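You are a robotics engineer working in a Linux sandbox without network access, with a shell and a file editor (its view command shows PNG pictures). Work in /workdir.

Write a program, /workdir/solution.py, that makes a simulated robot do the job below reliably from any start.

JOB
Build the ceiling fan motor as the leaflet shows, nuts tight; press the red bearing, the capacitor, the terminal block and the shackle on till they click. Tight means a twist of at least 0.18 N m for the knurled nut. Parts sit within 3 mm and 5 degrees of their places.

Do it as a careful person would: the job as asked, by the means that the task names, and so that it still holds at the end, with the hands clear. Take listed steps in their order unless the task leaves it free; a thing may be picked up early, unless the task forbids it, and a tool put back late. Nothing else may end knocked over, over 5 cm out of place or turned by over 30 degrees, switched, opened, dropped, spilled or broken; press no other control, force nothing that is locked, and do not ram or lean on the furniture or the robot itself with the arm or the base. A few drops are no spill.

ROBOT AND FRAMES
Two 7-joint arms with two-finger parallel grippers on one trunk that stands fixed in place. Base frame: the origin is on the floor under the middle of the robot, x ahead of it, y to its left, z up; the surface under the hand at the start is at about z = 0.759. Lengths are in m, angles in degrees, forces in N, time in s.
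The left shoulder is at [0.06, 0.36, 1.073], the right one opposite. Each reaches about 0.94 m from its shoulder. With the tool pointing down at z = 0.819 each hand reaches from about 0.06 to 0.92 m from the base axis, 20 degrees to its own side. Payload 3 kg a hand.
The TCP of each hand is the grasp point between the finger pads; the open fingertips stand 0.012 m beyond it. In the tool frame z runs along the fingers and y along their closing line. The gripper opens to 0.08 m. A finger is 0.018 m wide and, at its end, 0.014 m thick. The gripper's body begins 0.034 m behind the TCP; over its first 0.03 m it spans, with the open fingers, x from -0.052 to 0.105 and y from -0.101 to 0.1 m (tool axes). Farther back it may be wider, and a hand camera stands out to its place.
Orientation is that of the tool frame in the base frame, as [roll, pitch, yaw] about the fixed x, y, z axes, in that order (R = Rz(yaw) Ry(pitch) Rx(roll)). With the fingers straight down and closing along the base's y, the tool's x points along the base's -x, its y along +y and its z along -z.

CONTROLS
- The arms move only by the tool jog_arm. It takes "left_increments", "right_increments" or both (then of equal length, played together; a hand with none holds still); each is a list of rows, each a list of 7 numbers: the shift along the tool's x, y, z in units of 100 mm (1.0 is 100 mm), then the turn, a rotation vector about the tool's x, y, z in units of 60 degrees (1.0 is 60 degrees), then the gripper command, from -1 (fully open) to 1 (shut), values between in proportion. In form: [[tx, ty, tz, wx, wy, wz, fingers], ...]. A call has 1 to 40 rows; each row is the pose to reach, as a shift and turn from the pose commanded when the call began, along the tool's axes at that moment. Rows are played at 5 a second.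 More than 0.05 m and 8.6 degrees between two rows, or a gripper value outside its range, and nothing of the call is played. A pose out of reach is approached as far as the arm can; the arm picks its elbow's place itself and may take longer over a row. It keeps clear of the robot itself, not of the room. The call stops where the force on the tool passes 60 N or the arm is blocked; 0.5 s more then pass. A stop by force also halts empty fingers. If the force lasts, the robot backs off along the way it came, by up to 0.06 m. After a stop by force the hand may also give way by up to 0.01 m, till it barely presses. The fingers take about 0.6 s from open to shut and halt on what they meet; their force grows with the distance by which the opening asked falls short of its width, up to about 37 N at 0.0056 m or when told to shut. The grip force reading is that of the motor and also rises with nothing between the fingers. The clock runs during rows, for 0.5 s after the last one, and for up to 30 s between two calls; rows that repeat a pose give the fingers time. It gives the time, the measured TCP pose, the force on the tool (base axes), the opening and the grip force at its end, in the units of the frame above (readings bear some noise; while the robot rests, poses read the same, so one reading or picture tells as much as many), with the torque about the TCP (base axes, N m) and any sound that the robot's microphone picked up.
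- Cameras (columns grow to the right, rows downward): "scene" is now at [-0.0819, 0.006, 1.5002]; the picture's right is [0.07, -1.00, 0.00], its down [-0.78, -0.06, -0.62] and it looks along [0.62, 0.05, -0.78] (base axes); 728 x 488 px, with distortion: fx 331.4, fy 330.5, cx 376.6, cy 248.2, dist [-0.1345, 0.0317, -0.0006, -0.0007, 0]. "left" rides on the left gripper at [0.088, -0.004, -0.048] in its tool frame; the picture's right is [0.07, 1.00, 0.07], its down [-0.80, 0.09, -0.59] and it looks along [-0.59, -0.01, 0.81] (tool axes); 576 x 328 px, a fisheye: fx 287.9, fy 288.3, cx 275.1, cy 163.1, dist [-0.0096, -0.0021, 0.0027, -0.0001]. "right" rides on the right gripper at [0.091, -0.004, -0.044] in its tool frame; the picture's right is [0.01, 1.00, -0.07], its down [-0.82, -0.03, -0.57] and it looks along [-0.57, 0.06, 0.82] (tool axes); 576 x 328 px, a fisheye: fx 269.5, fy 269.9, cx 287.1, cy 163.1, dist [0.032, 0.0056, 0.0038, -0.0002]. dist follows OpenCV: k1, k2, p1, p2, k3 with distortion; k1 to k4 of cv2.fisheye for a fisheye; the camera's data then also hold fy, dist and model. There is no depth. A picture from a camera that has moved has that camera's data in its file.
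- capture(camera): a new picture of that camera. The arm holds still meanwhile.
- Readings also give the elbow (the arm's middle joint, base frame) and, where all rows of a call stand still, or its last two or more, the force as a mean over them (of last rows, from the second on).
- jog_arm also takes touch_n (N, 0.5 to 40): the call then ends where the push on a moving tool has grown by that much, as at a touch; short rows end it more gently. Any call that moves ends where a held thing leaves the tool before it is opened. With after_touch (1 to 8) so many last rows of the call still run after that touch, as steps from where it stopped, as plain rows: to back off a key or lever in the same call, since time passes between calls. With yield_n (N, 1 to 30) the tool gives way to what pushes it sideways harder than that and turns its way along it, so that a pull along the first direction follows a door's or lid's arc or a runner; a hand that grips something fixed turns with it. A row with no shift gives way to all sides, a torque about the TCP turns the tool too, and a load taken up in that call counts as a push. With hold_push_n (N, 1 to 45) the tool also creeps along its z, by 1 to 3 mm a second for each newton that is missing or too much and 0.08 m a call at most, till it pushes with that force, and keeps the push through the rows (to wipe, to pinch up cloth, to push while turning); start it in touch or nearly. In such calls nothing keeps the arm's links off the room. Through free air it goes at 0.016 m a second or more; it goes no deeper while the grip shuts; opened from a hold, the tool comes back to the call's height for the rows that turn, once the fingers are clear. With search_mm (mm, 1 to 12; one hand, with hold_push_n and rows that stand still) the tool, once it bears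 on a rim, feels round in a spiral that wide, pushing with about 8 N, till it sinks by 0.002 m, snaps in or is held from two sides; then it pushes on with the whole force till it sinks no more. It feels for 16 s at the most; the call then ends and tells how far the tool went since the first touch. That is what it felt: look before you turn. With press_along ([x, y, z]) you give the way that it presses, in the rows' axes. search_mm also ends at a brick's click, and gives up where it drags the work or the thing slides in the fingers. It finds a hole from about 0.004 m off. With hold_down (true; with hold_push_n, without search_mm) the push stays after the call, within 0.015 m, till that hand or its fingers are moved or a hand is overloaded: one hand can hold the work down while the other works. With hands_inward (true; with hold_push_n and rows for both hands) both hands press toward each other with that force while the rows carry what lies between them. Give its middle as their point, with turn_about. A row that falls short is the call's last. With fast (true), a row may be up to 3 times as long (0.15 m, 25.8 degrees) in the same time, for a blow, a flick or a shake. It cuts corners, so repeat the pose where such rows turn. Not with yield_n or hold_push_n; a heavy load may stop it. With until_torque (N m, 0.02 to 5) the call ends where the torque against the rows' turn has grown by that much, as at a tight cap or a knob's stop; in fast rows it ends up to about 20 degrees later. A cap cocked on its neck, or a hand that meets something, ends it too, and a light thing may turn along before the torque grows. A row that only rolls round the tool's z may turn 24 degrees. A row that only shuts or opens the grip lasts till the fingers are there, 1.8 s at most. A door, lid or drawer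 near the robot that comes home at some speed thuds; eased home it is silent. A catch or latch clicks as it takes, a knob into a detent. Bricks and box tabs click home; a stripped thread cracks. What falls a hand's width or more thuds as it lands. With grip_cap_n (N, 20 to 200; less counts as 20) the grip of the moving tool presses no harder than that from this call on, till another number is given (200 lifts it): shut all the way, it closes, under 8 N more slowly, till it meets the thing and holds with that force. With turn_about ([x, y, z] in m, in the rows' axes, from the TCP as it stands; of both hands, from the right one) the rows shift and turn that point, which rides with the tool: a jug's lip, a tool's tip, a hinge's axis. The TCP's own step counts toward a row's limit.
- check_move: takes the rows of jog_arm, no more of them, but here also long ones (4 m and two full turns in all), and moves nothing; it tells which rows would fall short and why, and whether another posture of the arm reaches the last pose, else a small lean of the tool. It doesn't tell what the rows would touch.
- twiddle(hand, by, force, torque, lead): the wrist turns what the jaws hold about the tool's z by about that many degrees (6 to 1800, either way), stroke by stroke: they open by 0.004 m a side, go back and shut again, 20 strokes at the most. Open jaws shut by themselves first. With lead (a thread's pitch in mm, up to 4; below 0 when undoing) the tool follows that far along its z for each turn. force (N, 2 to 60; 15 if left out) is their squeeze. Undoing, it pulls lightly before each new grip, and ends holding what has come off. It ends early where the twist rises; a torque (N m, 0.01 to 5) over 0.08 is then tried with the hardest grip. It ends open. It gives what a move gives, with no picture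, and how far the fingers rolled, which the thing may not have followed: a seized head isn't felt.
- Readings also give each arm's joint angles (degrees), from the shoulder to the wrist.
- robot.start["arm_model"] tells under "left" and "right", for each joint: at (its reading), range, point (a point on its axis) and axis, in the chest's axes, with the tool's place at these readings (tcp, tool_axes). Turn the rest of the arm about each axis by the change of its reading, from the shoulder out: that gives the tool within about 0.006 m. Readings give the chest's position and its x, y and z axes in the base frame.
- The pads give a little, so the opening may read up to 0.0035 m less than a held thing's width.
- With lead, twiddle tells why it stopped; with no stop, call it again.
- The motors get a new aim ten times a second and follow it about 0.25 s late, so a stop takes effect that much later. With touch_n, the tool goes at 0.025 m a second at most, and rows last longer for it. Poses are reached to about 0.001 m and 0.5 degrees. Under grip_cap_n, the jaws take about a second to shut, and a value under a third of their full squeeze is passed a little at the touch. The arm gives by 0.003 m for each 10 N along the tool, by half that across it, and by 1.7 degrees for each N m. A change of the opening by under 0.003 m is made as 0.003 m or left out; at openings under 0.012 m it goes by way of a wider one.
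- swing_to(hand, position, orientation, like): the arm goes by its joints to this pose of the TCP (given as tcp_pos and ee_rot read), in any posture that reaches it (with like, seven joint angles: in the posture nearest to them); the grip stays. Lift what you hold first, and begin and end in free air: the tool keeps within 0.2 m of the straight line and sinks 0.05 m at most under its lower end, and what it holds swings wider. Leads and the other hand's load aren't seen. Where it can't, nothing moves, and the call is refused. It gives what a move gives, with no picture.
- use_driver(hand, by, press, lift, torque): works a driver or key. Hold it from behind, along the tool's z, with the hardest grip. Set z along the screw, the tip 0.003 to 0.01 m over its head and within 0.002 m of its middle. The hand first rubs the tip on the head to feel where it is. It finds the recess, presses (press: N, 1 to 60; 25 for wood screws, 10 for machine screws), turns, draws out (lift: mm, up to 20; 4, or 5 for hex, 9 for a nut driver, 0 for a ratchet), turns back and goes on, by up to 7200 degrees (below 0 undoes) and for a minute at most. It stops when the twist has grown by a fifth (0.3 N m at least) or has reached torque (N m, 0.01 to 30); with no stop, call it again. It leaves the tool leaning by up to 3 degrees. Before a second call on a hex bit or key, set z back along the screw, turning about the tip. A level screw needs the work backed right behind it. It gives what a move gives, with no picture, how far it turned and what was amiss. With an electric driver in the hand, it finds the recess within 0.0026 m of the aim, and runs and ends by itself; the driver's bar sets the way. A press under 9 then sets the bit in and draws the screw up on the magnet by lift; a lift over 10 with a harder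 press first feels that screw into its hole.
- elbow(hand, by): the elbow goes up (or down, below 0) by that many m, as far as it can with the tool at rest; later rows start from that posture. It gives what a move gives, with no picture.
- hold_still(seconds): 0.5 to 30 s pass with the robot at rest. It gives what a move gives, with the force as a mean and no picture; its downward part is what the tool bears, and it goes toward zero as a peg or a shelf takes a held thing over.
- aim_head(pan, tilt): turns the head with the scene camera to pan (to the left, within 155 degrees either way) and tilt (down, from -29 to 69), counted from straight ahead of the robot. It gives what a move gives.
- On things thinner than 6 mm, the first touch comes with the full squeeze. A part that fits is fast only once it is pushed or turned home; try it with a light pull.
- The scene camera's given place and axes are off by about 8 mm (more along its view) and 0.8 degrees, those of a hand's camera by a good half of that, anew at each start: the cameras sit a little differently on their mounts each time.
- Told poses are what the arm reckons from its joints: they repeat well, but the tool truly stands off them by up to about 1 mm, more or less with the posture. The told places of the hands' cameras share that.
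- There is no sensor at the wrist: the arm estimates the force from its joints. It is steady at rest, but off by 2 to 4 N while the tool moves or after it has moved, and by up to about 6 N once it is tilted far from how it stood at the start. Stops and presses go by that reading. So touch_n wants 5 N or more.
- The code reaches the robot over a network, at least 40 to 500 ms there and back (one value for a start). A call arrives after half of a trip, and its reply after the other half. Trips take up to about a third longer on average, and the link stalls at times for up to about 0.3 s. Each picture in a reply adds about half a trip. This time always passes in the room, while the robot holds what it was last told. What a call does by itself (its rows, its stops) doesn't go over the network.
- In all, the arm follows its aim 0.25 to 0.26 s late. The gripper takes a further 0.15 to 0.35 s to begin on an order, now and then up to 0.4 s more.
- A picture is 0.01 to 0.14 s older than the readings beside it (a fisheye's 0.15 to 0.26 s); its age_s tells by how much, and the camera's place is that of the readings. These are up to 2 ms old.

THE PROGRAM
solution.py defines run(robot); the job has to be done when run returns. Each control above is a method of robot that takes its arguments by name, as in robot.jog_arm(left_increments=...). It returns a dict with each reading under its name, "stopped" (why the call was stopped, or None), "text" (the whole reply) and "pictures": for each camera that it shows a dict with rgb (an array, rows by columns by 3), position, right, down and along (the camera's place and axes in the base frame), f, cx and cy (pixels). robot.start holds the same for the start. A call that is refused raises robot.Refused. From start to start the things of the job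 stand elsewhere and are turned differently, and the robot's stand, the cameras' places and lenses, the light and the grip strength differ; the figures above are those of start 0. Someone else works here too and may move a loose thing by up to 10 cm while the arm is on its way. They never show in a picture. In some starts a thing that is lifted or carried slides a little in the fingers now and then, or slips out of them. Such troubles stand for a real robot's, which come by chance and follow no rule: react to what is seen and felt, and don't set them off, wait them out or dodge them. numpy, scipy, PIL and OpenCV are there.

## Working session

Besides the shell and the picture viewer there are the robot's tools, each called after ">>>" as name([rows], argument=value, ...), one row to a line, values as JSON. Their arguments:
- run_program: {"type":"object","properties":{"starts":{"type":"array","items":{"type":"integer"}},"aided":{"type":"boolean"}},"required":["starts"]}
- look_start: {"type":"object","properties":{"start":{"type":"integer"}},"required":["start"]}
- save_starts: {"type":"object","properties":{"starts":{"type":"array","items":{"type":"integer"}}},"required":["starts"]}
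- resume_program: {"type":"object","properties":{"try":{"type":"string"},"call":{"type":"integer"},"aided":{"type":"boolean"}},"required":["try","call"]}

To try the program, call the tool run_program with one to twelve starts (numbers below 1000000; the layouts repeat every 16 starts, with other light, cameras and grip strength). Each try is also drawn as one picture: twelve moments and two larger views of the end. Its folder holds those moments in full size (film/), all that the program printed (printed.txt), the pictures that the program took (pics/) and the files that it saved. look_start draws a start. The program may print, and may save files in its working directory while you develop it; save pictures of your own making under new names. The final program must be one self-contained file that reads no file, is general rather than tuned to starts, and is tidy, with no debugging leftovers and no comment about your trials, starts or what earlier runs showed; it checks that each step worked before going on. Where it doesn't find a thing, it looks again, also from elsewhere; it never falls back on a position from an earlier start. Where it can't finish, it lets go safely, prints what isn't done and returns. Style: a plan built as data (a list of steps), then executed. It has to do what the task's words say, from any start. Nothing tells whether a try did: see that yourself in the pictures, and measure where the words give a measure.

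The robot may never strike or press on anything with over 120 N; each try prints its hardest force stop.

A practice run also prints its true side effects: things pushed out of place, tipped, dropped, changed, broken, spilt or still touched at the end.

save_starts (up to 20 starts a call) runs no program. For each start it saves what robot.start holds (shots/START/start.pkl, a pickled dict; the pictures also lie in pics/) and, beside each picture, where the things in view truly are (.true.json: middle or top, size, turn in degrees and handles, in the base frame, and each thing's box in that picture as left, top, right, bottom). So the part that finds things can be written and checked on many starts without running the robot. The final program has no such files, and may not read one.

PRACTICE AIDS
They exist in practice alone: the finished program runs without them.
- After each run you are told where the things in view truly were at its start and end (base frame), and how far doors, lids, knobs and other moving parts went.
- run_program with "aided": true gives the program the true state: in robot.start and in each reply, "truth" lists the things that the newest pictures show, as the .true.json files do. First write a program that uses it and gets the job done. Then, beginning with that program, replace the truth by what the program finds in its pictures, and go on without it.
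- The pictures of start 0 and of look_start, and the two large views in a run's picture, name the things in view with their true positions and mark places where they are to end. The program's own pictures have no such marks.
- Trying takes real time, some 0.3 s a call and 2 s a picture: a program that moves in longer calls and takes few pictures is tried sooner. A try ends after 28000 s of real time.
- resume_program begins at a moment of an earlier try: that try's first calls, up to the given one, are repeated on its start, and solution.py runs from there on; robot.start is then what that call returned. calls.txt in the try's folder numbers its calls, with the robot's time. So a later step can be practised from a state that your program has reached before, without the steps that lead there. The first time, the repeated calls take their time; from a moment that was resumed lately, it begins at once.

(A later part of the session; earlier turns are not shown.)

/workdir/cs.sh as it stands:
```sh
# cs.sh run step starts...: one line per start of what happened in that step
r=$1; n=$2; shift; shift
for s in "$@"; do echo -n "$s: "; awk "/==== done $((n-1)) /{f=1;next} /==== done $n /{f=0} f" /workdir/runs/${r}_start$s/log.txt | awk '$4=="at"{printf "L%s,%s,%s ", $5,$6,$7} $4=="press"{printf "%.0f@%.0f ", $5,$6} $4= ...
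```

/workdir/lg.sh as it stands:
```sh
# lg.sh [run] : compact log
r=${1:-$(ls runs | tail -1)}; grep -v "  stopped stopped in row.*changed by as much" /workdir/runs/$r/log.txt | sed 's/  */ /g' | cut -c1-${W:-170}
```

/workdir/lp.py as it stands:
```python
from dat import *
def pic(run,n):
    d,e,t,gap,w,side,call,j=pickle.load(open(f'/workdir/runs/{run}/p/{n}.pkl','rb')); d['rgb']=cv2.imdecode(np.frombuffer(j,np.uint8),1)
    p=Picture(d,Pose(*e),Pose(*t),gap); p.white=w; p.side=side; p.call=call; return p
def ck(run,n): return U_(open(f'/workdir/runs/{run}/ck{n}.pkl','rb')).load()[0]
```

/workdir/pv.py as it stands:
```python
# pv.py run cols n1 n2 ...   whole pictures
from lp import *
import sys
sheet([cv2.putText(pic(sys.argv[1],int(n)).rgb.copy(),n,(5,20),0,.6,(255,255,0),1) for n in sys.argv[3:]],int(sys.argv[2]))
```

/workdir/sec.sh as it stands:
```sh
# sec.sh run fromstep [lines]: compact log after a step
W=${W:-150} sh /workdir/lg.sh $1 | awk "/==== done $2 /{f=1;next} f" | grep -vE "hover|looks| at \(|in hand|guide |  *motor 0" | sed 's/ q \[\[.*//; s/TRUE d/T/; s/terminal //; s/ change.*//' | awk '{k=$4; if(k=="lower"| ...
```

```bash
cd /workdir; for s in 33 34 35 36 37 38 39 40 41 42 44 45; do echo -n "$s: "; grep -E " housing " runs/041_start$s/log.txt | awk '{printf "%s ",$5}'; grep -E " inspect " runs/041_start$s/log.txt | head -7 | sed 's/.*TRUE d//; s/ yaw.*//; s/.*TRUE none/-/' | tr -d ' ' | tr '\n' ' '; echo; done; sh sec.sh 041_start34 1 30; grep -n "def find_mount_error" -A32 src/d_vision.py; python pv.py 041_start34 3 4 6 7 13 15 17 35 36 37
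```

```text
33: 0.56 0.59 0.51 [-0.2,0.2,-2.0] [-0.0,0.4,-1.4] [-0.1,-0.3,-0.0] [0.5,0.5,-2.2] [0.0,0.2,-0.5] [0.1,-0.4,-1.4] [0.4,0.2,-1.5] 
34: 0.55 0.58 0.57 [-1.0,-0.2,1.0] [-1.1,-0.4,1.3] [-1.4,-1.1,3.0] [-0.9,-0.8,1.4] [-1.4,-1.0,-0.3] [-0.5,-0.8,1.5] [-1.1,-1.1,1.6] 
35: 0.54 0.56 0.58 [0.3,-0.5,0.0] [0.3,-0.1,-0.6] [0.5,-0.4,0.5] [-0.4,0.2,0.2] [0.0,0.1,0.2] [0.5,-0.0,0.1] [0.7,-0.2,0.5] 
36: 0.62 0.65 0.62 [-0.0,-0.1,-0.3] [0.4,0.3,-0.1] [-0.2,0.0,0.7] [0.0,0.4,-0.7] [-0.3,0.3,-0.6] [0.7,0.1,-0.6] [-0.2,-0.3,-0.7] 
37: 0.59 0.61 0.58 [0.3,0.6,-1.2] [0.3,0.9,-0.4] [0.3,0.7,0.5] [0.3,0.6,-0.9] [0.0,0.6,0.4] [-0.1,-0.0,0.1] [0.3,0.0,0.4] 
38: 0.65 0.55 0.59 [-0.3,-0.7,-0.2] [-0.2,-0.1,-0.2] [-0.4,-0.9,0.6] [-0.1,-0.4,0.2] [-0.1,-0.4,0.4] [-0.3,-1.0,0.0] [-0.2,-0.8,0.0] 
39: 0.60 0.63 0.52 [-0.4,0.9,0.0] [-0.3,-0.4,-0.3] [-0.4,0.4,0.5] [-0.8,0.8,0.1] [-0.8,0.1,0.0] [-0.7,0.7,0.4] [-0.7,0.3,0.5] 
40: 0.61 0.56 0.62 [-0.6,-0.0,-1.0] [-0.6,-0.3,-0.5] [-0.5,-0.2,0.9] [-0.1,-0.2,-0.8] [-0.1,-0.1,0.2] [-0.7,-0.3,-0.3] [-0.6,0.2,0.1] 
41: 0.61 0.62 0.62 [0.3,0.3,-0.2] [0.4,0.5,-0.1] [0.7,0.2,1.0] [0.3,0.8,0.7] [-0.2,-0.1,0.9] [0.2,0.6,0.9] [0.4,0.8,0.4] 
42: 0.65 0.61 0.59 [0.2,-0.5,1.0] [0.8,-0.5,0.4] [0.3,-0.2,1.0] [0.6,-0.2,1.1] [-0.1,-0.4,0.4] [-0.4,-0.3,-0.7] [-0.0,0.1,-0.2] 
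44: 0.61 0.53 0.54 [0.2,-0.3,-0.3] [0.2,-1.1,0.2] [-0.2,-1.0,1.2] [1.6,0.2,0.1] [0.2,-0.2,1.0] [0.8,-0.7,0.8] [1.0,-1.0,-0.1] 
45: 0.64 0.60 0.61 [-0.5,1.0,0.6] [-0.3,0.1,0.4] [-0.4,0.5,1.1] [0.2,0.8,0.9] [-0.1,0.5,0.6] [-0.2,0.5,0.9] [-0.3,1.1,0.3] 
 121 177 p35 examine red bearing 0.68 (521.3 -139.5 770.6) tilt 0.00 yaw -4.74
 121 177 p35 plan red bearing right cost 4.23 pitch 0.00 open 52.00 yaws -306.23 -306.23 tilts 0.00 0.00 rise 0.00
 134 196 p38 down (0.5 0.2 -0.4) (1.2 0.1 2.7) None
 135 198 p38 gripped True 33.30 35.00 (0.5 0.2 -0.4) 61.50
 149 214 p40 lower 7 (-0.4 -0.1 5.5) F (1.0 -0.8 0.1) 
 151 218 p40 lower 7 (0.1 0.1 5.1) F (0.4 -0.2 2.3) 
 153 221 p40 lower 7 (0.5 -0.1 5.2) F (0.2 -0.2 1.1) 
  ...21  192 282 p40 lower 7 (-0.9 0.5 2.0) F (1.1 -0.3 1.9) 
 195 285 p40 TROUBLE press in the red bearing the red bearing did not go in ['attempt', 'do', 'fetch', 'insert']
 203 294 p42 examine red bearing 0.66 (520.3 -138.5 770.6) tilt 0.00 yaw -1.52
 203 294 p42 plan red bearing right cost 4.62 pitch 0.00 open 52.00 yaws -276.23 -276.15 tilts 0.00 0.00 rise 0.00
 214 309 p45 down (0.1 0.1 -0.3) (0.8 0.1 2.5) None
 215 311 p45 gripped True 32.90 35.00 (0.2 0.1 -0.2) 61.00
 222 318 p47 lower 7 (-0.3 -0.3 5.2) F (0.2 0.9 2.6) 
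 224 322 p47 lower 7 (-0.2 0.2 5.0) F (-0.3 -0.4 1.6) 
 226 324 p47 lower 7 (0.2 0.1 4.9) F (0.4 0.2 3.4) 
  ...21  265 385 p47 lower 7 (0.6 -0.3 1.9) F (0.9 1.2 5.8) 
 268 388 p47 TROUBLE press in the red bearing the red bearing did not go in ['attempt', 'do', 'fetch', 'insert']
 276 397 p49 examine red bearing 0.67 (520.6 -139.2 770.6) tilt 0.00 yaw -3.95
 276 397 p49 plan red bearing right cost 5.74 pitch 0.00 open 52.00 yaws -246.23 -246.27 tilts 0.00 0.00 rise 0.00
 287 414 p52 down (-0.0 -0.4 -0.0) (2.5 0.5 3.4) None
 288 416 p52 gripped True 33.30 35.00 (-0.0 -0.4 0.1) 61.10
 299 428 p54 lower 7 (-0.3 0.5 4.9) F (0.1 -0.2 2.4) 
 301 431 p54 lower 7 (0.3 -0.6 4.8) F (0.1 0.3 0.9) 
 303 434 p54 lower 7 (-0.2 0.3 4.8) F (1.4 -0.2 0.8) 
  ...21  342 493 p54 lower 7 (0.0 0.1 2.1) F (0.9 -0.7 3.2) 
 345 497 p54 TROUBLE press in the red bearing the red bearing did not go in ['attempt', 'do', 'fetch', 'insert']
 353 506 p56 examine red bearing 0.65 (520.4 -139.0 770.6) tilt 0.00 yaw -5.38
 353 506 p56 plan red bearing right cost 6.50 pitch 0.00 open 52.00 yaws -26.23 -346.60 tilts 0.00 0.00 rise 0.00
 365 524 p59 down (-0.6 0.4 -0.1) (2.3 0.5 0.4) None
```

View /workdir/v/a.png

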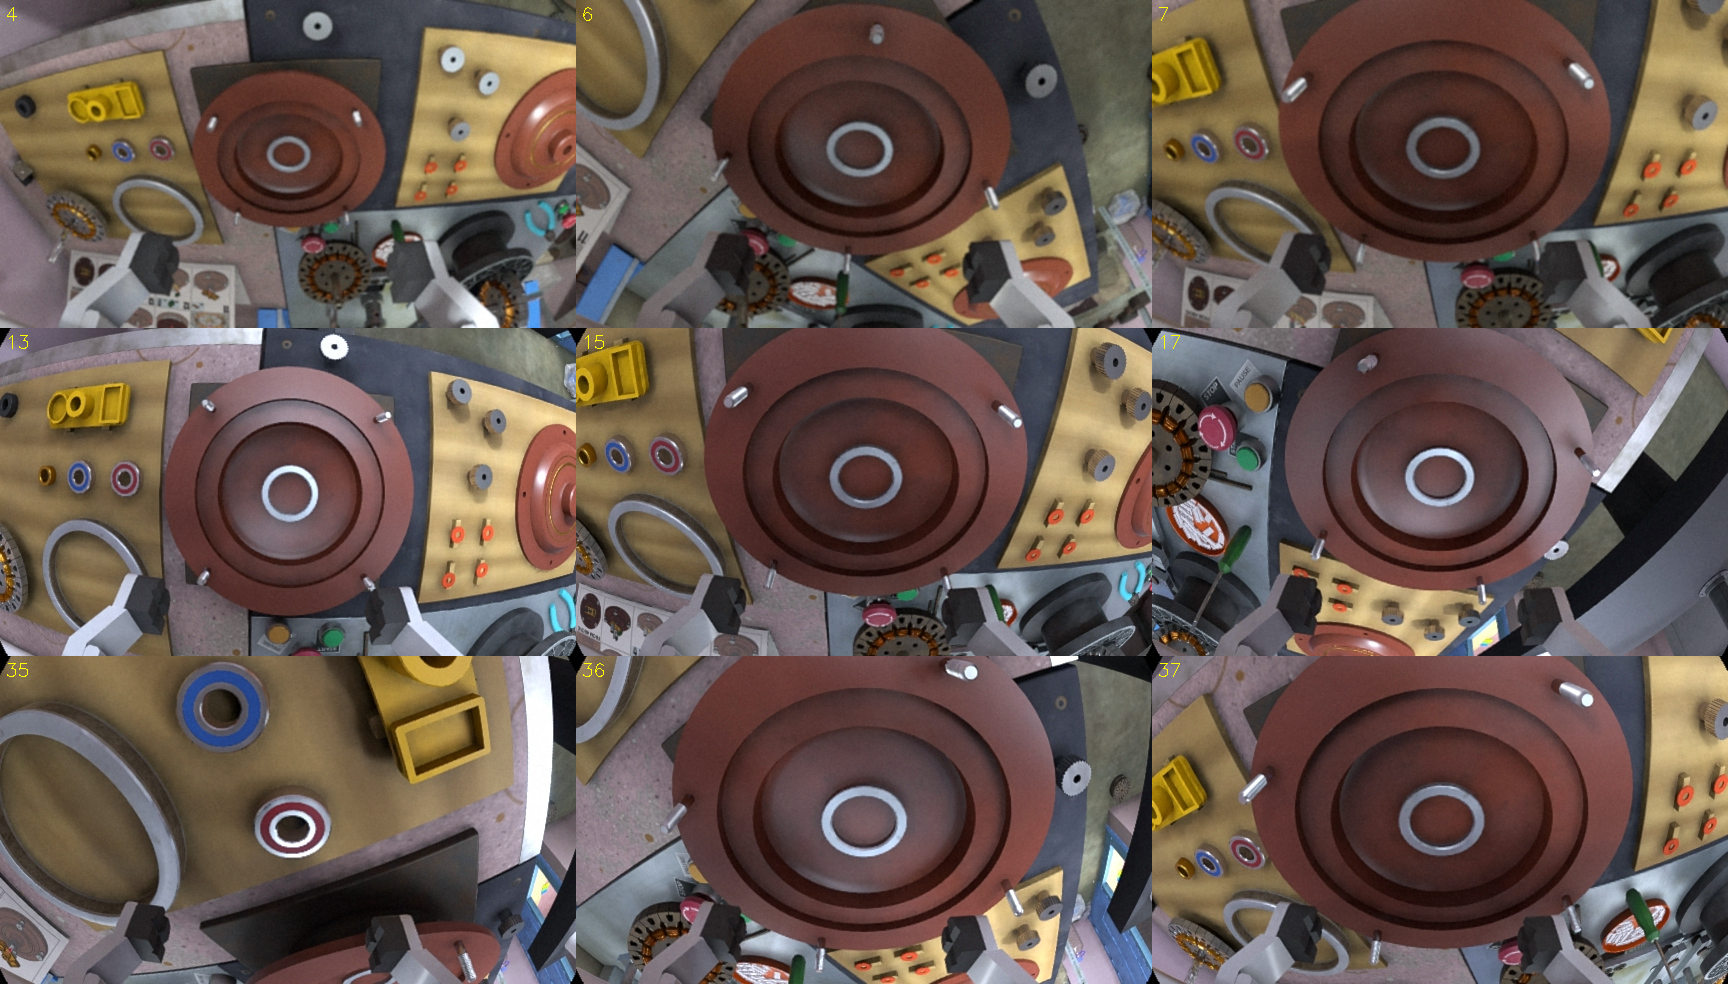

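```bash
cd /workdir; W=3000 sh cs.sh 041 2 34 | fold -w 250; W=150 sh cs.sh 041 2 33 35 36 37 38 39 40 41 42 44 45; awk '/==== done 1 /{f=1;next} /==== done 2 /{f=0} f' runs/041_start34/log.txt | grep -E "motor|hover|SLID|plan" | cut -c1-130; grep -h "def find_mount_error" -A36 src/[c-d]*.py
```

```text
34: P L(-0.4,-0.1,5.5) L(0.6,-0.2,5.1) L(0.5,0.7,5.2) L(-0.9,-0.5,5.4) L(-1.1,1.0,5.1) L(0.3,-1.5,5.5) L(-0.9,1.1,5.2) L(1.2,0.9,5.2) L(-0.5,-1.2,5.2) L(-0.5,-0.0,5.2) L(0.8,0.1,5.2) L(-2.1,0.0,5.2) L(0.8,1.2,5.1) L(0.9,-0.8,5.0) L(-0.6,1.4,5.2) L(-0
.3,-2.0,5.3) L(-1.4,-0.4,5.3) L(1.8,-1.0,5.4) L(0.6,-1.4,5.2) L(1.8,-0.1,5.2) !! P L(-0.3,-0.3,5.2) L(0.3,0.6,5.0) L(-0.4,0.5,4.9) L(0.7,0.0,5.1) L(-0.5,-1.3,4.9) L(-1.7,0.3,5.0) L(0.5,-1.2,5.3) L(-1.1,-0.5,5.2) L(-0.2,1.5,5.2) L(1.3,0.5,5.1) L(1.1,-
0.9,5.2) L(-0.5,1.4,5.1) L(-0.4,-1.3,5.3) L(0.5,0.8,5.0) L(-1.3,0.2,5.1) L(-2.0,0.3,5.1) L(0.4,-2.3,5.1) L(1.9,-0.2,5.2) L(-0.0,-2.0,5.1) L(-1.4,-1.1,5.2) !! P L(-0.3,0.5,4.9) L(0.8,-0.8,4.8) L(-0.7,-0.1,4.8) L(0.6,0.6,4.8) L(-0.3,0.4,4.7) L(-0.4,-0.
8,4.7) L(0.1,0.9,4.8) L(-1.4,0.8,4.8) L(0.9,0.4,4.7) L(-1.0,-0.3,5.0) L(-0.7,1.0,4.7) L(-0.4,-0.2,5.0) L(0.3,-1.3,4.7) L(1.0,-0.4,4.7) L(2.0,1.8,5.7) L(-2.4,-0.4,5.1) L(-0.4,1.1,4.7) L(-0.5,-0.4,4.4) L(0.9,-0.2,4.7) L(1.3,2.3,5.7) !! P L(-0.4,0.2,5.0
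) L(0.9,-0.3,5.0) L(-0.2,0.7,4.9) L(-0.0,-0.4,5.2) L(-0.5,-0.7,5.1) L(-1.1,1.2,5.5) L(0.5,0.3,5.3) L(-0.8,0.2,4.8) L(0.6,2.2,5.5) L(-0.7,-1.7,5.2) L(0.4,-0.9,5.1) L(0.7,0.8,4.9) L(-1.7,0.9,5.6) L(1.0,-0.6,4.9) L(-1.0,-0.6,4.9) L(0.1,0.6,5.0) L(0.6,1.
9,5.5) L(-0.7,0.6,5.0) L(1.7,1.8,5.6) L(-0.5,-1.6,4.9) !! P slid L(-0.2,-0.2,2.2) I0.75(z2.1) t1 y-0 1@5 4@5 9@5 13@5 18@4 21@4 25@4 29@4 33@4 37@4 snap 38@3 I0.74(z0.8) t1 y-0 
33: P L(0.1,0.3,1.9) I0.79(z1.6) t0 y-0 6@-0 snap 10@-1 I0.79(z0.1) t1 y-0 
35: P L(0.1,-0.1,2.0) I0.80(z1.6) t1 y1 8@1 12@1 snap 15@0 I0.78(z0.1) t0 y0 
36: P L(0.4,0.1,2.2) I0.74(z1.1) t1 y-0 8@1 12@1 17@1 21@1 24@1 29@1 32@1 36@1 snap 36@-0 I0.74(z-0.2) t0 y0 
37: P L(0.5,0.3,2.2) I0.73(z1.7) t2 y0 9@2 13@2 18@2 22@2 26@2 30@2 33@1 snap 37@1 I0.74(z-0.1) t1 y-0 
38: P L(-0.1,0.1,2.3) I0.80(z1.1) t0 y-0 10@2 16@2 20@2 25@2 29@2 snap 32@1 I0.76(z0.1) t1 y-0 
39: P L(0.1,0.1,2.0) I0.75(z1.5) t1 y-0 10@1 15@1 snap 18@0 I0.76(z-0.2) t1 y0 
40: P L(0.5,-0.1,2.0) I0.74(z2.2) t1 y-0 2@1 6@1 11@1 16@1 21@1 26@1 30@1 35@1 snap 39@0 I0.71(z0.8) t1 y-1 
41: P L(0.1,0.7,2.5) I0.75(z1.2) t0 y-1 9@2 14@2 18@2 23@2 27@2 30@2 34@2 snap 37@1 I0.72(z0.1) t1 y1 
42: P L(0.4,0.2,2.2) I0.80(z1.5) t1 y0 12@2 16@2 21@2 snap 24@1 I0.76(z0.0) t0 y1 
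44: P L(0.1,0.2,2.0) I0.79(z1.8) t0 y1 1@2 6@2 10@2 15@2 20@2 snap 21@1 I0.77(z0.3) t1 y1 
45: P L(-0.0,-0.4,3.6) I0.77(z1.7) t1 y1 10@2 15@2 20@2 23@2 28@2 32@2 36@2 40@2 snap 43@1 I0.75(z0.0) t1 y1 
 121  177 p35 plan red bearing right cost 4.23 pitch 0.00 open 52.00 yaws -306.23 -306.23 tilts 0.00 0.00 rise 0.00
 128  187 p37 motor 0.55 0.15 (516.2 21.0 807.6) 3.85
 131  192 p38 hover 0.68 (-0.1 0.1 0.0) -0.92 (-0.1 0.1 0.0)
 203  294 p42 plan red bearing right cost 4.62 pitch 0.00 open 52.00 yaws -276.23 -276.15 tilts 0.00 0.00 rise 0.00
 209  303 p44 motor 0.59 0.17 (516.0 21.1 807.6) 3.73
 212  306 p45 hover 0.66 (-0.3 0.0 0.0) -3.41 (-0.3 -0.1 0.0)
 276  397 p49 plan red bearing right cost 5.74 pitch 0.00 open 52.00 yaws -246.23 -246.27 tilts 0.00 0.00 rise 0.00
 282  406 p51 motor 0.56 0.15 (516.5 21.0 807.6) 3.40
 285  411 p52 hover 0.61 (-0.1 0.0 0.0) -0.60 (-0.6 -0.0 0.0)
 353  506 p56 plan red bearing right cost 6.50 pitch 0.00 open 52.00 yaws -26.23 -346.60 tilts 0.00 0.00 rise 0.00
 359  514 p58 motor 0.57 0.16 (515.7 20.8 807.6) 3.68
 362  519 p59 hover 0.71 (0.5 -0.2 0.0) -4.39 (0.5 -0.2 0.0)
 434  621 p63 plan red bearing right cost 7.37 pitch 0.00 open 52.00 yaws -216.23 -246.32 tilts 0.00 0.00 rise 0.00
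 441  630 p65 motor 0.55 0.15 (516.4 20.2 807.6) 3.55
 444  637 p66 hover 0.15 (-0.1 0.0 0.0) -0.24 (-1.3 0.0 0.0)
 452  647 p68 SLID 0.82 (0.0 0.0 2.5) 0.00 0.54
 465  663 p70 motor 0.50 0.16 (516.4 20.9 807.6) 3.72
 488  693 p72 motor 0.56 0.14 (516.7 20.8 807.6) 3.85
def find_mount_error(pictures):
    """The pose of a camera relative to its told pose, from features seen in several pictures."""
    sift, matcher = cv2.SIFT_create(900, contrastThreshold=0.015), cv2.BFMatcher()
    features = []
    for picture in pictures:
        points, codes = sift.detectAndCompute(cv2.cvtColor(picture.rgb, cv2.COLOR_RGB2GRAY), None)
        features.append((picture.bearings(np.array([p.pt for p in points]) - 0.25), codes))
    index, bearings = [], []
    for i, j in itertools.combinations(range(len(pictures)), 2):
        for best, second in matcher.knnMatch(features[i][1], features[j][1], k=2):
            a, b = features[i][0][best.queryIdx], features[j][0][best.trainIdx]
            rides_along = np.linalg.norm(a - b) < 0.01
            if best.distance < 0.75 * second.distance and not rides_along:
                index.append((i, j))
                bearings.append((a, b))
    index, bearings = np.array(index), np.array(bearings)
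    rots = np.array([p.told.rot for p in pictures])[index]
    places = np.array([p.told.pos for p in pictures])[index]

    def as_pose(x):
        return Pose(x[:3], cv2.Rodrigues(x[3:])[0])

    def misses(x):
        """How far the two rays of each match pass each other, in about pixels."""
        error = as_pose(x)
        rays = np.einsum("nkij,nkj->nki", rots, bearings @ error.rot.T)
        base = np.diff(places + rots @ error.pos, axis=1)
        scale = np.sqrt((np.cross(rays, base) ** 2).sum((1, 2)))
        return (np.cross(rays[:, 0], rays[:, 1]) * base[:, 0]).sum(1) / scale * pictures[0].focal[0]

    x = np.zeros(6)
    for limit, softness in ((20, 3), (4, 0.7), (1.2, 0.3)):
        good = np.abs(misses(x)) < limit
        x = least_squares(lambda v: misses(v)[good], x, loss="cauchy", f_scale=softness, x_scale=0.01).x
    log("calibration", good.sum(), len(good), np.median(np.abs(misses(x)[good])), x[:3], np.degrees(x[3:]) * MM)  # DEV
    if good.sum() < 100 or np.linalg.norm(x[:3]) > 25 * MM:
        raise Trouble("too few features to calibrate the camera")
```

```bash
cd /workdir; ls; wc -l src/*; cat build.sh d.sh cs.sh sec.sh lg.sh
```

```text
all.py
build.sh
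cal0.py
cs.sh
d.sh
dat.py
data
dims.py
e1.py
e2.py
e3.py
e4.py
ed.py
exp
f.sh
final.py
final_041.py
geo.py
items.pkl
lg.sh
lib.py
lp.py
meas0.py
mont.py
pics
prep.py
pv.py
runs
sec.sh
shots
solution.py
src
src_041
start0
t1.py
t10.py
t11.py
t12.py
t13.py
t14.py
t2.py
t20.py
t21.py
t22.py
t23.py
t24.py
t25.py
t26.py
t27.py
t3.py
t30.py
t31.py
t32.py
t33.py
t34.py
t35.py
t36.py
t37.py
t4.py
t40.py
t41.py
t42.py
t43.py
t44.py
t45.py
t46.py
t47.py
t48.py
t49.py
t5.py
t50.py
t51.py
t6.py
t7.py
t8.py
t9.py
v
v0.pkl
v1.pkl
w.sh
wb.py
x.sh
zoom.py
   118 src/a_head.py
   219 src/b_model.py
    60 src/b_parts.py
    26 src/base0.py
   184 src/c_picture.py
   100 src/d_vision.py
   121 src/d_wide.py
    82 src/dev.py
   206 src/e_arm.py
   258 src/f_bench.py
   156 src/g_grasp.py
   214 src/h_shop.py
   124 src/i_hold.py
   326 src/j_steps.py
    64 src/m_plan.py
    33 src/survey.py
  2291 total
cd /workdir; cat src/a_head.py src/b_model.py src/b_parts.py src/c_picture.py src/d_*.py src/e_arm.py src/[f-m]_*.py > all.py; cat all.py src/dev.py > lib.py; grep -v '# DEV' all.py > final.py
# usage: d.sh [stop] [run n]   (dev build; with run n prints the call to resume from)
cd /workdir; ./build.sh; cp lib.py solution.py
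echo "CONF['stop']=${1:-None}" >> solution.py
if [ -n "$2" ]; then echo "CONF['resume']=('$2',$3)" >> solution.py
t=$(grep "==== done $3 " runs/$2/log.txt | awk '{print $1}'); e=$(tail -1 runs/$2/log.txt | awk '{print $1}'); c=$(tail -1 runs/$2/calls.txt | awk '{print $1}')
grep -q " END " runs/$2/log.txt && t=$((t+c-e))
echo "CONF['call']=$t" >> solution.py; echo resume at $t; fi
# cs.sh run step starts...: one line per start of what happened in that step
r=$1; n=$2; shift; shift
for s in "$@"; do echo -n "$s: "; awk "/==== done $((n-1)) /{f=1;next} /==== done $n /{f=0} f" /workdir/runs/${r}_start$s/log.txt | awk '$4=="at"{printf "L%s,%s,%s ", $5,$6,$7} $4=="press"{printf "%.0f@%.0f ", $5,$6} $4=="inspect"{printf "I%s(z%s t%.0f y%.0f ", $5,$9,$11,$13} $4=="TROUBLE"{printf "!! "} $4=="plan"{printf "P "} $4=="~"{printf "%s ",substr($6,1,4)} $4=="SLID"{printf "slid "}' | cut -c1-${W:-400}; echo; done | grep .
# sec.sh run fromstep [lines]: compact log after a step
W=${W:-150} sh /workdir/lg.sh $1 | awk "/==== done $2 /{f=1;next} f" | grep -vE "hover|looks| at \(|in hand|guide |  *motor 0" | sed 's/ q \[\[.*//; s/TRUE d/T/; s/terminal //; s/ change.*//' | awk '{k=$4; if(k=="lower"||k=="press"){n++; if(n>3){last=$0; next}} else {if(n>3) print "  ..." n " " last; n=0} print}' | head -${3:-40}
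# lg.sh [run] : compact log
r=${1:-$(ls runs | tail -1)}; grep -v "  stopped stopped in row.*changed by as much" /workdir/runs/$r/log.txt | sed 's/  */ /g' | cut -c1-${W:-170}
```

```bash
cd /workdir; cat src/j_steps.py src/m_plan.py
```

```text
# ------------------------------------------------------------------------- the kinds of step

HARDEST_PRESS = 55  # newtons
CARRIER_GIVE = 4  # the carrier tips this far when one of its ends is pressed


@dataclass
class Survey:
    """Finds the bench and the parts on it."""
    name: str

    def do(self, shop):
        shop.get_bearings()
        shop.bench.search(shop.survey())


@dataclass
class Fit:
    """Puts one part in its place.

    seat: its place in the housing's frame.
    guide: the fitted part that it goes into or onto.
    lead: how far above its seat it first meets the guide, in millimetres.
    drop: from how far above its seat it may be let go, in millimetres.
    press_gap: the opening with which the fingertips can press on it, in millimetres.
    clicks: whether it has to be pressed until it clicks.
    touch: the push with which it is felt in, in newtons.
    """
    name: str
    shape: Shape
    seat: Pose
    guide: Shape
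    lead: float
    drop: float
    press_gap: float = None
    clicks: bool = False
    touch: float = LIGHT_TOUCH
    part: Part = None
    clicked: bool = False
    shunned: list = field(default_factory=list)

    def do(self, shop):
        bench = shop.bench
        self.part = self.part or self.choose_part(bench)
        if not self.part.pose and self.shunned:
            self.inspect(shop)
        if not (self.on_guide(bench) or self.is_home(bench)):
            self.fetch(shop)
            self.inspect(shop)
        for _ in range(2):
            if self.on_guide(bench) and not self.is_home(bench):
                self.press(shop)
                self.inspect(shop)
        if not self.is_home(bench):
            raise Trouble(f"the {self.shape.name} is not home")
        self.part.seat = self.seat

    def choose_part(self, bench):
        """Of like parts, the one with the most room round it."""
        def room(part):
            others = [p for p in bench.known(without=part) if p.shape in (HOUSING, *KIT)]
            return min(np.linalg.norm(p.middle - part.middle) - p.shape.radius for p in others) if part.pose else -1

        return max((part for part in bench.parts if part.shape is self.shape and not part.seat), key=room)

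    def place(self, bench):
        """The seat in the base frame, going by where the guide was last seen."""
        guide = bench.fitted(self.guide)[0]
        pose = guide.pose @ guide.seat.inverse() @ self.seat
        return Pose(pose.apply(self.lead * MM * Z), turn(Z, pose.yaw)).at_height(bench.frame.pos[2] + self.seat.pos[2])

    def loaded_place(self, bench):
        """The seat as it stands under a push. A part that clicks keeps the slant that it then has to its guide."""
        place = self.place(bench)
        if self.guide is not CARRIER:
            return place
        outward = unit((place.pos - bench.housing.pose.pos) * (1, 1, 0))
        return place.turned(turn(np.cross(Z, outward), CARRIER_GIVE))

    def error(self, bench):
        """The part's pose in its seat's frame."""
        guide = bench.fitted(self.guide)[0]
        seat = guide.pose @ guide.seat.inverse() @ self.seat if self.guide is CARRIER else self.place(bench)
        return seat.inverse() @ self.part.pose

    def on_guide(self, bench):
        """Whether the part is so placed that a press may bring it home."""
        if not self.part.pose or self.press_gap is None:
            return False
        error = self.error(bench)
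        aside, tilt = (4 * MM, 20) if self.lead > 10 else (2.5 * MM, 8)
        return np.linalg.norm(error.pos[:2]) < aside and error.tilt < tilt and error.pos[2] < (self.lead + 0.5) * MM

    def is_home(self, bench):
        leeway = (4.5 * MM, 8) if self.guide is CARRIER else (2.5 * MM, 3.5)
        return bool(self.part.pose) and self.clicked >= self.clicks and self.error(bench).near(Pose(), *leeway)

    def fetch(self, shop):
        """Takes the part and puts it onto its guide, by way of the board if it has to be turned over."""
        bench, part = shop.bench, self.part
        for _ in range(4):
            pictures = shop.examine(part)
            direct = part.pose.tilt < 20 and plan_transfer(bench, shop.arms, part, [self.place(bench)], self.drop * MM,
                                                           self.shunned)
            transfer = direct or self.plan_detour(shop)
            if direct and shop.motor_seen_by is not transfer.arm:
                shop.watch_motor(transfer.arm, self.seat.apply(self.lead / 2 * MM * Z), self.guide)
            self.shunned.append(part.pose @ transfer.grasp.tool)
            hold = Hold(shop, part, transfer)
            try:
                hold.take(pictures)
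                if direct:
                    return self.insert(shop.bench, hold, transfer)
                hold.put_down(transfer.goal @ transfer.spin)
            finally:
                hold.give_back()
        raise Trouble(f"the {self.shape.name} would not come to lie right")

    def plan_detour(self, shop):
        """A transfer to a free spot that leaves the part upright, or on its side with its top ahead, or as it lies."""
        spot = shop.bench.free_spot(self.part)
        for rot in (np.eye(3), turn(Y, 90) @ turn(Z, 90), self.part.pose.rot):
            goals = [self.shape.lying(turn(Z, yaw) @ rot, spot) for yaw in (0, 45, -45, 90, -90)]
            transfer = plan_transfer(shop.bench, shop.arms, self.part, goals, 8 * MM, self.shunned,
                                     makeshift=rot is self.part.pose.rot)
            if transfer:
                return transfer
        raise Trouble(f"there is no way to grip the {self.shape.name}")

    def insert(self, bench, hold, transfer):
        """Brings the held part over its guide, looks once more, feels it in and lets it go."""
        arm, lead, seat = hold.arm, self.lead * MM, self.loaded_place(bench) @ transfer.spin
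        hold.carry(seat.shifted((lead + 12 * MM) * Z))
        hold.check(arm.look())
        arm.heard, hold.shop.motor_seen_by = "", None
        arm.settle(hold.tool_for(seat.shifted((lead + 3 * MM) * Z)))
        lowest, threaded = transfer.rise - 1 * MM, max(self.drop, self.lead - 4) * MM
        if not hold.feel_in(seat.shifted(lowest * Z), self.touch, threaded - lowest):
            raise Trouble(f"the {self.shape.name} did not go in")
        if self.guide is CARRIER and "snap" not in arm.heard:
            hold.lower(seat.shifted(-7 * MM * Z), FIRM_TOUCH)
        hold.let_go()
        self.clicked = "snap" in arm.heard

    def inspect(self, shop):
        """Sees how far along its guide the part has got; counts it as lost if it is not there."""
        bench, shape, part, seat = shop.bench, self.shape, self.part, self.place(shop.bench)
        midway = seat.apply(shape.middle + 0.4 * self.lead * MM * Z * (self.press_gap is not None))
        pictures = shop.views(shop.working, midway, 0.13 + 0.6 * shape.radius + 0.2 * self.lead * MM, subject=part)
        bench.track_carrier(pictures)
        blockers, ticks = bench.blockers(seat.pos, part), np.arange(-3, 4) * MM
        heights = [self.place(bench).shifted(rise * Z) for rise in np.arange(0, self.lead + 5, 5) * MM]
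        level = best_match(shape, heights, pictures, lattice(ticks, ticks, ticks[1:-1]), blockers)[1]
        level = fit(shape, level, pictures, LEVEL, COARSE if shape.period else FINE, blockers)
        slants = [level.turned(turn(axis, min(11, np.degrees(4 * MM / shape.radius))), shape.middle) for axis in spokes(8)]
        leaning = best_match(shape, [level, *slants], pictures, 1.5 * lattice(ticks, ticks, ticks), blockers)[1]
        leaning = fit(shape, leaning, pictures, FREE, COARSE, blockers)
        score, other = (match(shape, pose, pictures, blockers=blockers)[0] for pose in (level, leaning))
        part.pose = leaning if other > 1.15 * score else level
        log("inspect", score, other, self.error(bench).pos, "tilt", leaning.tilt, "yaw", self.error(bench).yaw, truth(shape, part.pose))  # DEV
        if max(score, other) < 0.7 * shape.least:
            part.lose(part.last_seen)
        seen, part.seat = part.pose, self.seat if part.pose and self.error(bench).near(Pose(), 3 * MM, 3) else None
        shop.motor_seen_by = shop.working if bench.track_motor(pictures, self.guide) else None
        part.pose, part.seat = seen, None

    def pressing_pose(self, shop, to_go):
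        """An arm, its pose with the fingertips on top of the seated part, and how far above that it has to stop.

        A part that is far up the shaft is first pressed with flat fingertips, which keep it from jamming.
        """
        bench, seat, choices = shop.bench, self.loaded_place(shop.bench), []
        relief, top = bench.relief(without=self.part), seat.apply(self.shape.height * Z)
        for arm, yaw, tilt in itertools.product(shop.arms, range(90, 450, 180 if self.shape is SHACKLE else 15), (0, 50)):
            rot = seat.rot @ turn(Z, yaw) @ turn(Y, tilt) @ DOWN
            tool = Pose(top - rot @ (-HALF_PAD * np.sign(tilt), 0, FINGERTIP), rot)
            rise = max(0.0, relief.depth(tool.apply(arm.outline(self.press_gap * MM + 6 * MM)), 3).max())
            if rise == 0 or rise < to_go - 15 * MM:
                choices.append((arm.strain(tool) + tilt + 10 * (arm is not shop.working), arm, tool, rise))
        for _, arm, tool, rise in sorted(choices, key=lambda choice: choice[0]):
            if within_reach(bench, arm, tool):
                return arm, tool, rise and rise + 6 * MM
        raise Trouble(f"there is no room to press the {self.shape.name}")

    def press(self, shop):
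        """Presses the part down with the fingertips, harder and harder until it has got there."""
        bench, top, to_go = shop.bench, self.shape.height * Z, self.error(shop.bench).pos[2]
        arm, tool, rise = self.pressing_pose(shop, to_go)
        give = self.loaded_place(bench).apply(top) - self.place(bench).apply(top)
        start = tool.shifted((to_go + 12 * MM) * Z - give)
        clear = max(0.0, bench.relief().depth(start.apply(finger_points(0)), 3).max() + 5 * MM)
        shop.travel(arm, start.shifted(clear * Z), self.press_gap * MM)
        arm.settle(start.shifted(clear * Z), within=0.7 * MM)
        unloaded, arm.heard = arm.force, ""
        arm.move(start.at_height(tool.pos[2] + rise - 3 * MM), 2 * MM, touch_n=15)
        for _ in range(80):
            load, short = arm.force - unloaded, arm.pose.pos[2] - tool.pos[2] - rise
            self.clicked |= "snap" in arm.heard
            there = self.clicked if self.clicks else short < 1 * MM and (rise or load[2] > 15)
            log("  press", load[2], short / MM, load[:2] * MM, (arm.pose.pos - tool.pos)[:2], arm.pose.axis * 10 * MM, arm.heard)  # DEV
            if there or load[2] > HARDEST_PRESS or "limit" in str(arm.stopped):
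                break
            sideways = (load - np.clip(load, -4, 4)) * (0.15 * MM, 0.15 * MM, 0)
            arm.move(arm.aim.shifted(give + sideways - np.clip(short / 3, 2 * MM, 4 * MM) * Z), 1.5 * MM)
            give = 0
        arm.move(start, 5 * MM)


@dataclass
class Tighten:
    """Runs the nuts down crosswise, so that the cover stays level, and then turns each one tight.

    run: how far the nuts have to go down, in millimetres, at one turn for each.
    twist: the torque at which a nut counts as tight, in newton metres.
    """
    name: str
    run: float
    twist: float
    turned: dict = field(default_factory=dict)

    STROKE, OPEN = 118, 34 * MM

    def do(self, shop):
        nuts = shop.bench.fitted(NUT)
        for nut in nuts:
            if self.turned.setdefault(nut, 0) < 360 * self.run - 240:
                self.run_down(shop, self.reach_round(shop, nut), nut, 360 * self.run - 240)
        for nut in 2 * nuts:
            arm = self.reach_round(shop, nut)
            self.run_down(shop, arm, nut, 360 * self.run + 150)
            self.turn_tight(shop, arm, nut)

    def tool_on(self, shop, nut, angle):
        """The tool's pose on a nut, that many degrees into a stroke, with the camera facing the shaft."""
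        housing = shop.bench.housing.pose
        top = housing.apply(self.seat_after(nut, angle).apply((NUT.height - 0.5 * MM) * Z))
        return Pose(top, turn(Z, heading(housing.pos - top) + self.STROKE / 2 - angle) @ DOWN)

    def seat_after(self, nut, angle):
        """A nut's place in the housing's frame once it is turned that much farther."""
        before, after = np.minimum((self.turned[nut] + np.array([0, angle])) / 360, self.run)
        return nut.seat.shifted((before - after) * MM * Z)

    def reach_round(self, shop, nut):
        """Brings open fingers round a nut; gives the arm."""
        arm = shop.arm_for(nut.middle)
        shop.watch_motor(arm, nut.seat.pos)
        tool = self.tool_on(shop, nut, 0)
        shop.travel(arm, tool.shifted(22 * MM * Z), self.OPEN)
        if not arm.move(tool, 3 * MM, touch_n=LIGHT_TOUCH):
            raise Trouble("the fingers do not get round a nut")
        arm.settle(tool)
        return arm

    def count_turn(self, shop, nut, angle):
        nut.seat = self.seat_after(nut, angle)
        nut.pose = shop.bench.housing.pose @ nut.seat
        self.turned[nut] += angle
        shop.motor_seen_by = None

    def way_back(self, shop, nut, start):
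        return [start, *line(start, self.tool_on(shop, nut, 0), 10 * MM, swing=23.8)]

    def run_down(self, shop, arm, nut, goal):
        """Makes quick strokes, a few in each call, until a nut has been turned that far."""
        while self.turned[nut] < goal:
            poses, openings = [], []
            while self.turned[nut] < goal and len(poses) < 28:
                back = self.way_back(shop, nut, poses[-1] if poses else arm.aim)
                forth = [self.tool_on(shop, nut, angle) for angle in np.linspace(0, self.STROKE, 6)]
                poses += back + forth
                openings += [self.OPEN] * len(back) + [0] * len(forth)
                self.count_turn(shop, nut, self.STROKE)
            if not arm.follow(poses, openings) or abs(arm.gap - 2 * NUT.radius) > 3.5 * MM:
                log("NOTE", "stroke", arm.stopped, arm.gap / MM)  # DEV
                arm.grip(self.OPEN)
                raise Trouble("the fingers lost a nut")
        log("run down", self.turned[nut], arm.torque[2], arm.force * MM, truth(NUT, nut.pose))  # DEV
        arm.grip(self.OPEN)

    def turn_tight(self, shop, arm, nut):
        """Makes slow strokes until a nut resists with the twist asked."""
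        for _ in range(12):
            arm.follow(self.way_back(shop, nut, arm.aim) + [self.tool_on(shop, nut, angle) for angle in (0, 5, 10)])
            arm.grip(0)
            start, holds = arm.pose, abs(arm.gap - 2 * NUT.radius) < 3.5 * MM
            stroke = [self.tool_on(shop, nut, angle) for angle in range(13, self.STROKE + 1, 3)]
            resists = not arm.follow(stroke, until_torque=self.twist)
            log("tight" if resists else "  loose", resists, self.turned[nut], start.offset(arm.pose)[1], arm.torque[2], arm.gap / MM, truth(NUT, nut.pose))  # DEV
            self.count_turn(shop, nut, start.offset(arm.pose)[1])
            arm.grip(self.OPEN)
            if holds and resists:
                return
        raise Trouble("a nut does not get tight")


@dataclass
class Straighten:
    """Swings the loaded carrier, which turns freely on the shaft, back to its place by the capacitor's top."""
    name: str

    def do(self, shop):
        capacitor = shop.bench.fitted(CAPACITOR)[0]
        arm = shop.arm_for(shop.bench.housing.pose.apply(capacitor.seat.pos))
        for allowed in (1.8, 1.8, 2.2, 3):
            shop.watch_motor(arm, capacitor.seat.pos * Z)
            swing = (shop.bench.housing.pose.inverse() @ capacitor.pose @ capacitor.seat.inverse()).yaw
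            if abs(swing) < allowed:
                return
            self.swing_back(shop, arm, capacitor, swing)
        raise Trouble("the carrier does not stay straight")

    def swing_back(self, shop, arm, capacitor, swing):
        width, yaws = 2 * CAPACITOR.radius, np.linspace(swing, 0, 3 + int(abs(swing) / 3))
        grips = [capacitor.seat @ Pose(CAPACITOR.height * Z, turn(Z, yaw) @ DOWN) for yaw in (90, -90)]
        arcs = [[shop.bench.housing.pose @ Pose(rot=turn(Z, yaw)) @ grip for yaw in yaws] for grip in grips]
        arc = min(arcs, key=lambda arc: arm.strain(arc[0]) + arm.strain(arc[-1]))
        shop.travel(arm, arc[0].shifted(25 * MM * Z), width + 20 * MM)
        if not arm.move(arc[0], 3 * MM, touch_n=LIGHT_TOUCH):
            raise Trouble("the fingers do not get round the capacitor")
        arm.grip(width)
        arm.follow(arc)
        arm.settle(arc[-1], within=0.5 * MM)
        arm.grip(width + 20 * MM)


# ------------------------------------------------------------------------- the plan

def seat_at(z, xy=(0, 0), yaw=0):
    """A place in the housing's frame, given in millimetres."""
    return Pose(np.array([*xy, z]) * MM, turn(Z, yaw))


def make_plan():
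    """The leaflet's steps, in its order."""
    return [
        Survey("find the parts"),
        Fit("press in the red bearing", RED_BEARING, seat_at(-23.7), HOUSING, 4.5, 3, press_gap=0, clicks=True),
        Fit("lay in the rotor ring", ROTOR, seat_at(-7), HOUSING, 7, 9),
        Fit("stand the stator in the bearing", STATOR, seat_at(-23.4), RED_BEARING, 15.4, 6),
        Fit("slide on the brass spacer", SPACER, seat_at(7), STATOR, 89, 60, press_gap=18),
        Fit("slide on the blue bearing", BLUE_BEARING, seat_at(18), STATOR, 78, 60, press_gap=18, touch=FIRM_TOUCH),
        Fit("put on the upper cover", COVER, seat_at(2), STATOR, 94, 20),
        *(Fit(f"put on washer {k + 1}", WASHER, seat_at(8, stud), HOUSING, 17, 12, press_gap=10)
          for k, stud in enumerate(STUDS)),
        *(Fit(f"put on nut {k + 1}", NUT, seat_at(15.8, stud), HOUSING, 9.2, 4) for k, stud in enumerate(STUDS)),
        Tighten("tighten the nuts", run=5.8, twist=0.3),
        Fit("slide on the collar", COLLAR, seat_at(40), STATOR, 56, 35, press_gap=18, touch=FIRM_TOUCH),
        Fit("slide on the carrier", CARRIER, seat_at(54, yaw=-90), STATOR, 42, 20, press_gap=18, touch=FIRM_TOUCH),
        Fit("press on the terminal block", BLOCK, seat_at(58, (0, 37.4), -90), CARRIER, 6, 4, press_gap=0, clicks=True),
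        Fit("press on the capacitor", CAPACITOR, seat_at(58, (0, -35.5)), CARRIER, 6.2, 4, press_gap=0, clicks=True,
            touch=FIRM_TOUCH),
        Straighten("set the carrier straight"),
        Fit("press on the shackle", SHACKLE, seat_at(78, yaw=-90), STATOR, 18, 12, press_gap=12, clicks=True),
        Straighten("see that the carrier is still straight"),
    ]


def attempt(step, shop, tries=6):
    """Does a step, trying again after a failure; tells whether it is done."""
    tries = CONF.get("tries", tries)  # DEV
    for _ in range(tries):
        try:
            step.do(shop)
            return True
        except (Trouble, shop.robot.Refused, ValueError) as trouble:
            print(f"{step.name}: {trouble}")
            log_trouble(step, trouble)  # DEV
    return False


def clear_hands(shop):
    """Opens both hands and moves them aside."""
    for arm in sorted(shop.arms, key=lambda arm: arm is not shop.working):
        try:
            arm.grip(max(arm.opening, arm.gap + 7 * MM))
            shop.park(arm)
        except (Trouble, shop.robot.Refused) as trouble:
            print(f"The {arm.side} hand could not be parked: {trouble}")


def run(robot):
    shop, plan = Workshop(robot), make_plan()
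    shop, plan = restore(shop, plan)  # DEV
    while plan and attempt(plan[0], shop):
        plan.pop(0)
        checkpoint(shop, plan)  # DEV
    clear_hands(shop)
    print("Not done: " + "; ".join(step.name for step in plan) if plan else "The motor is built.")
    summary(shop)  # DEV
```

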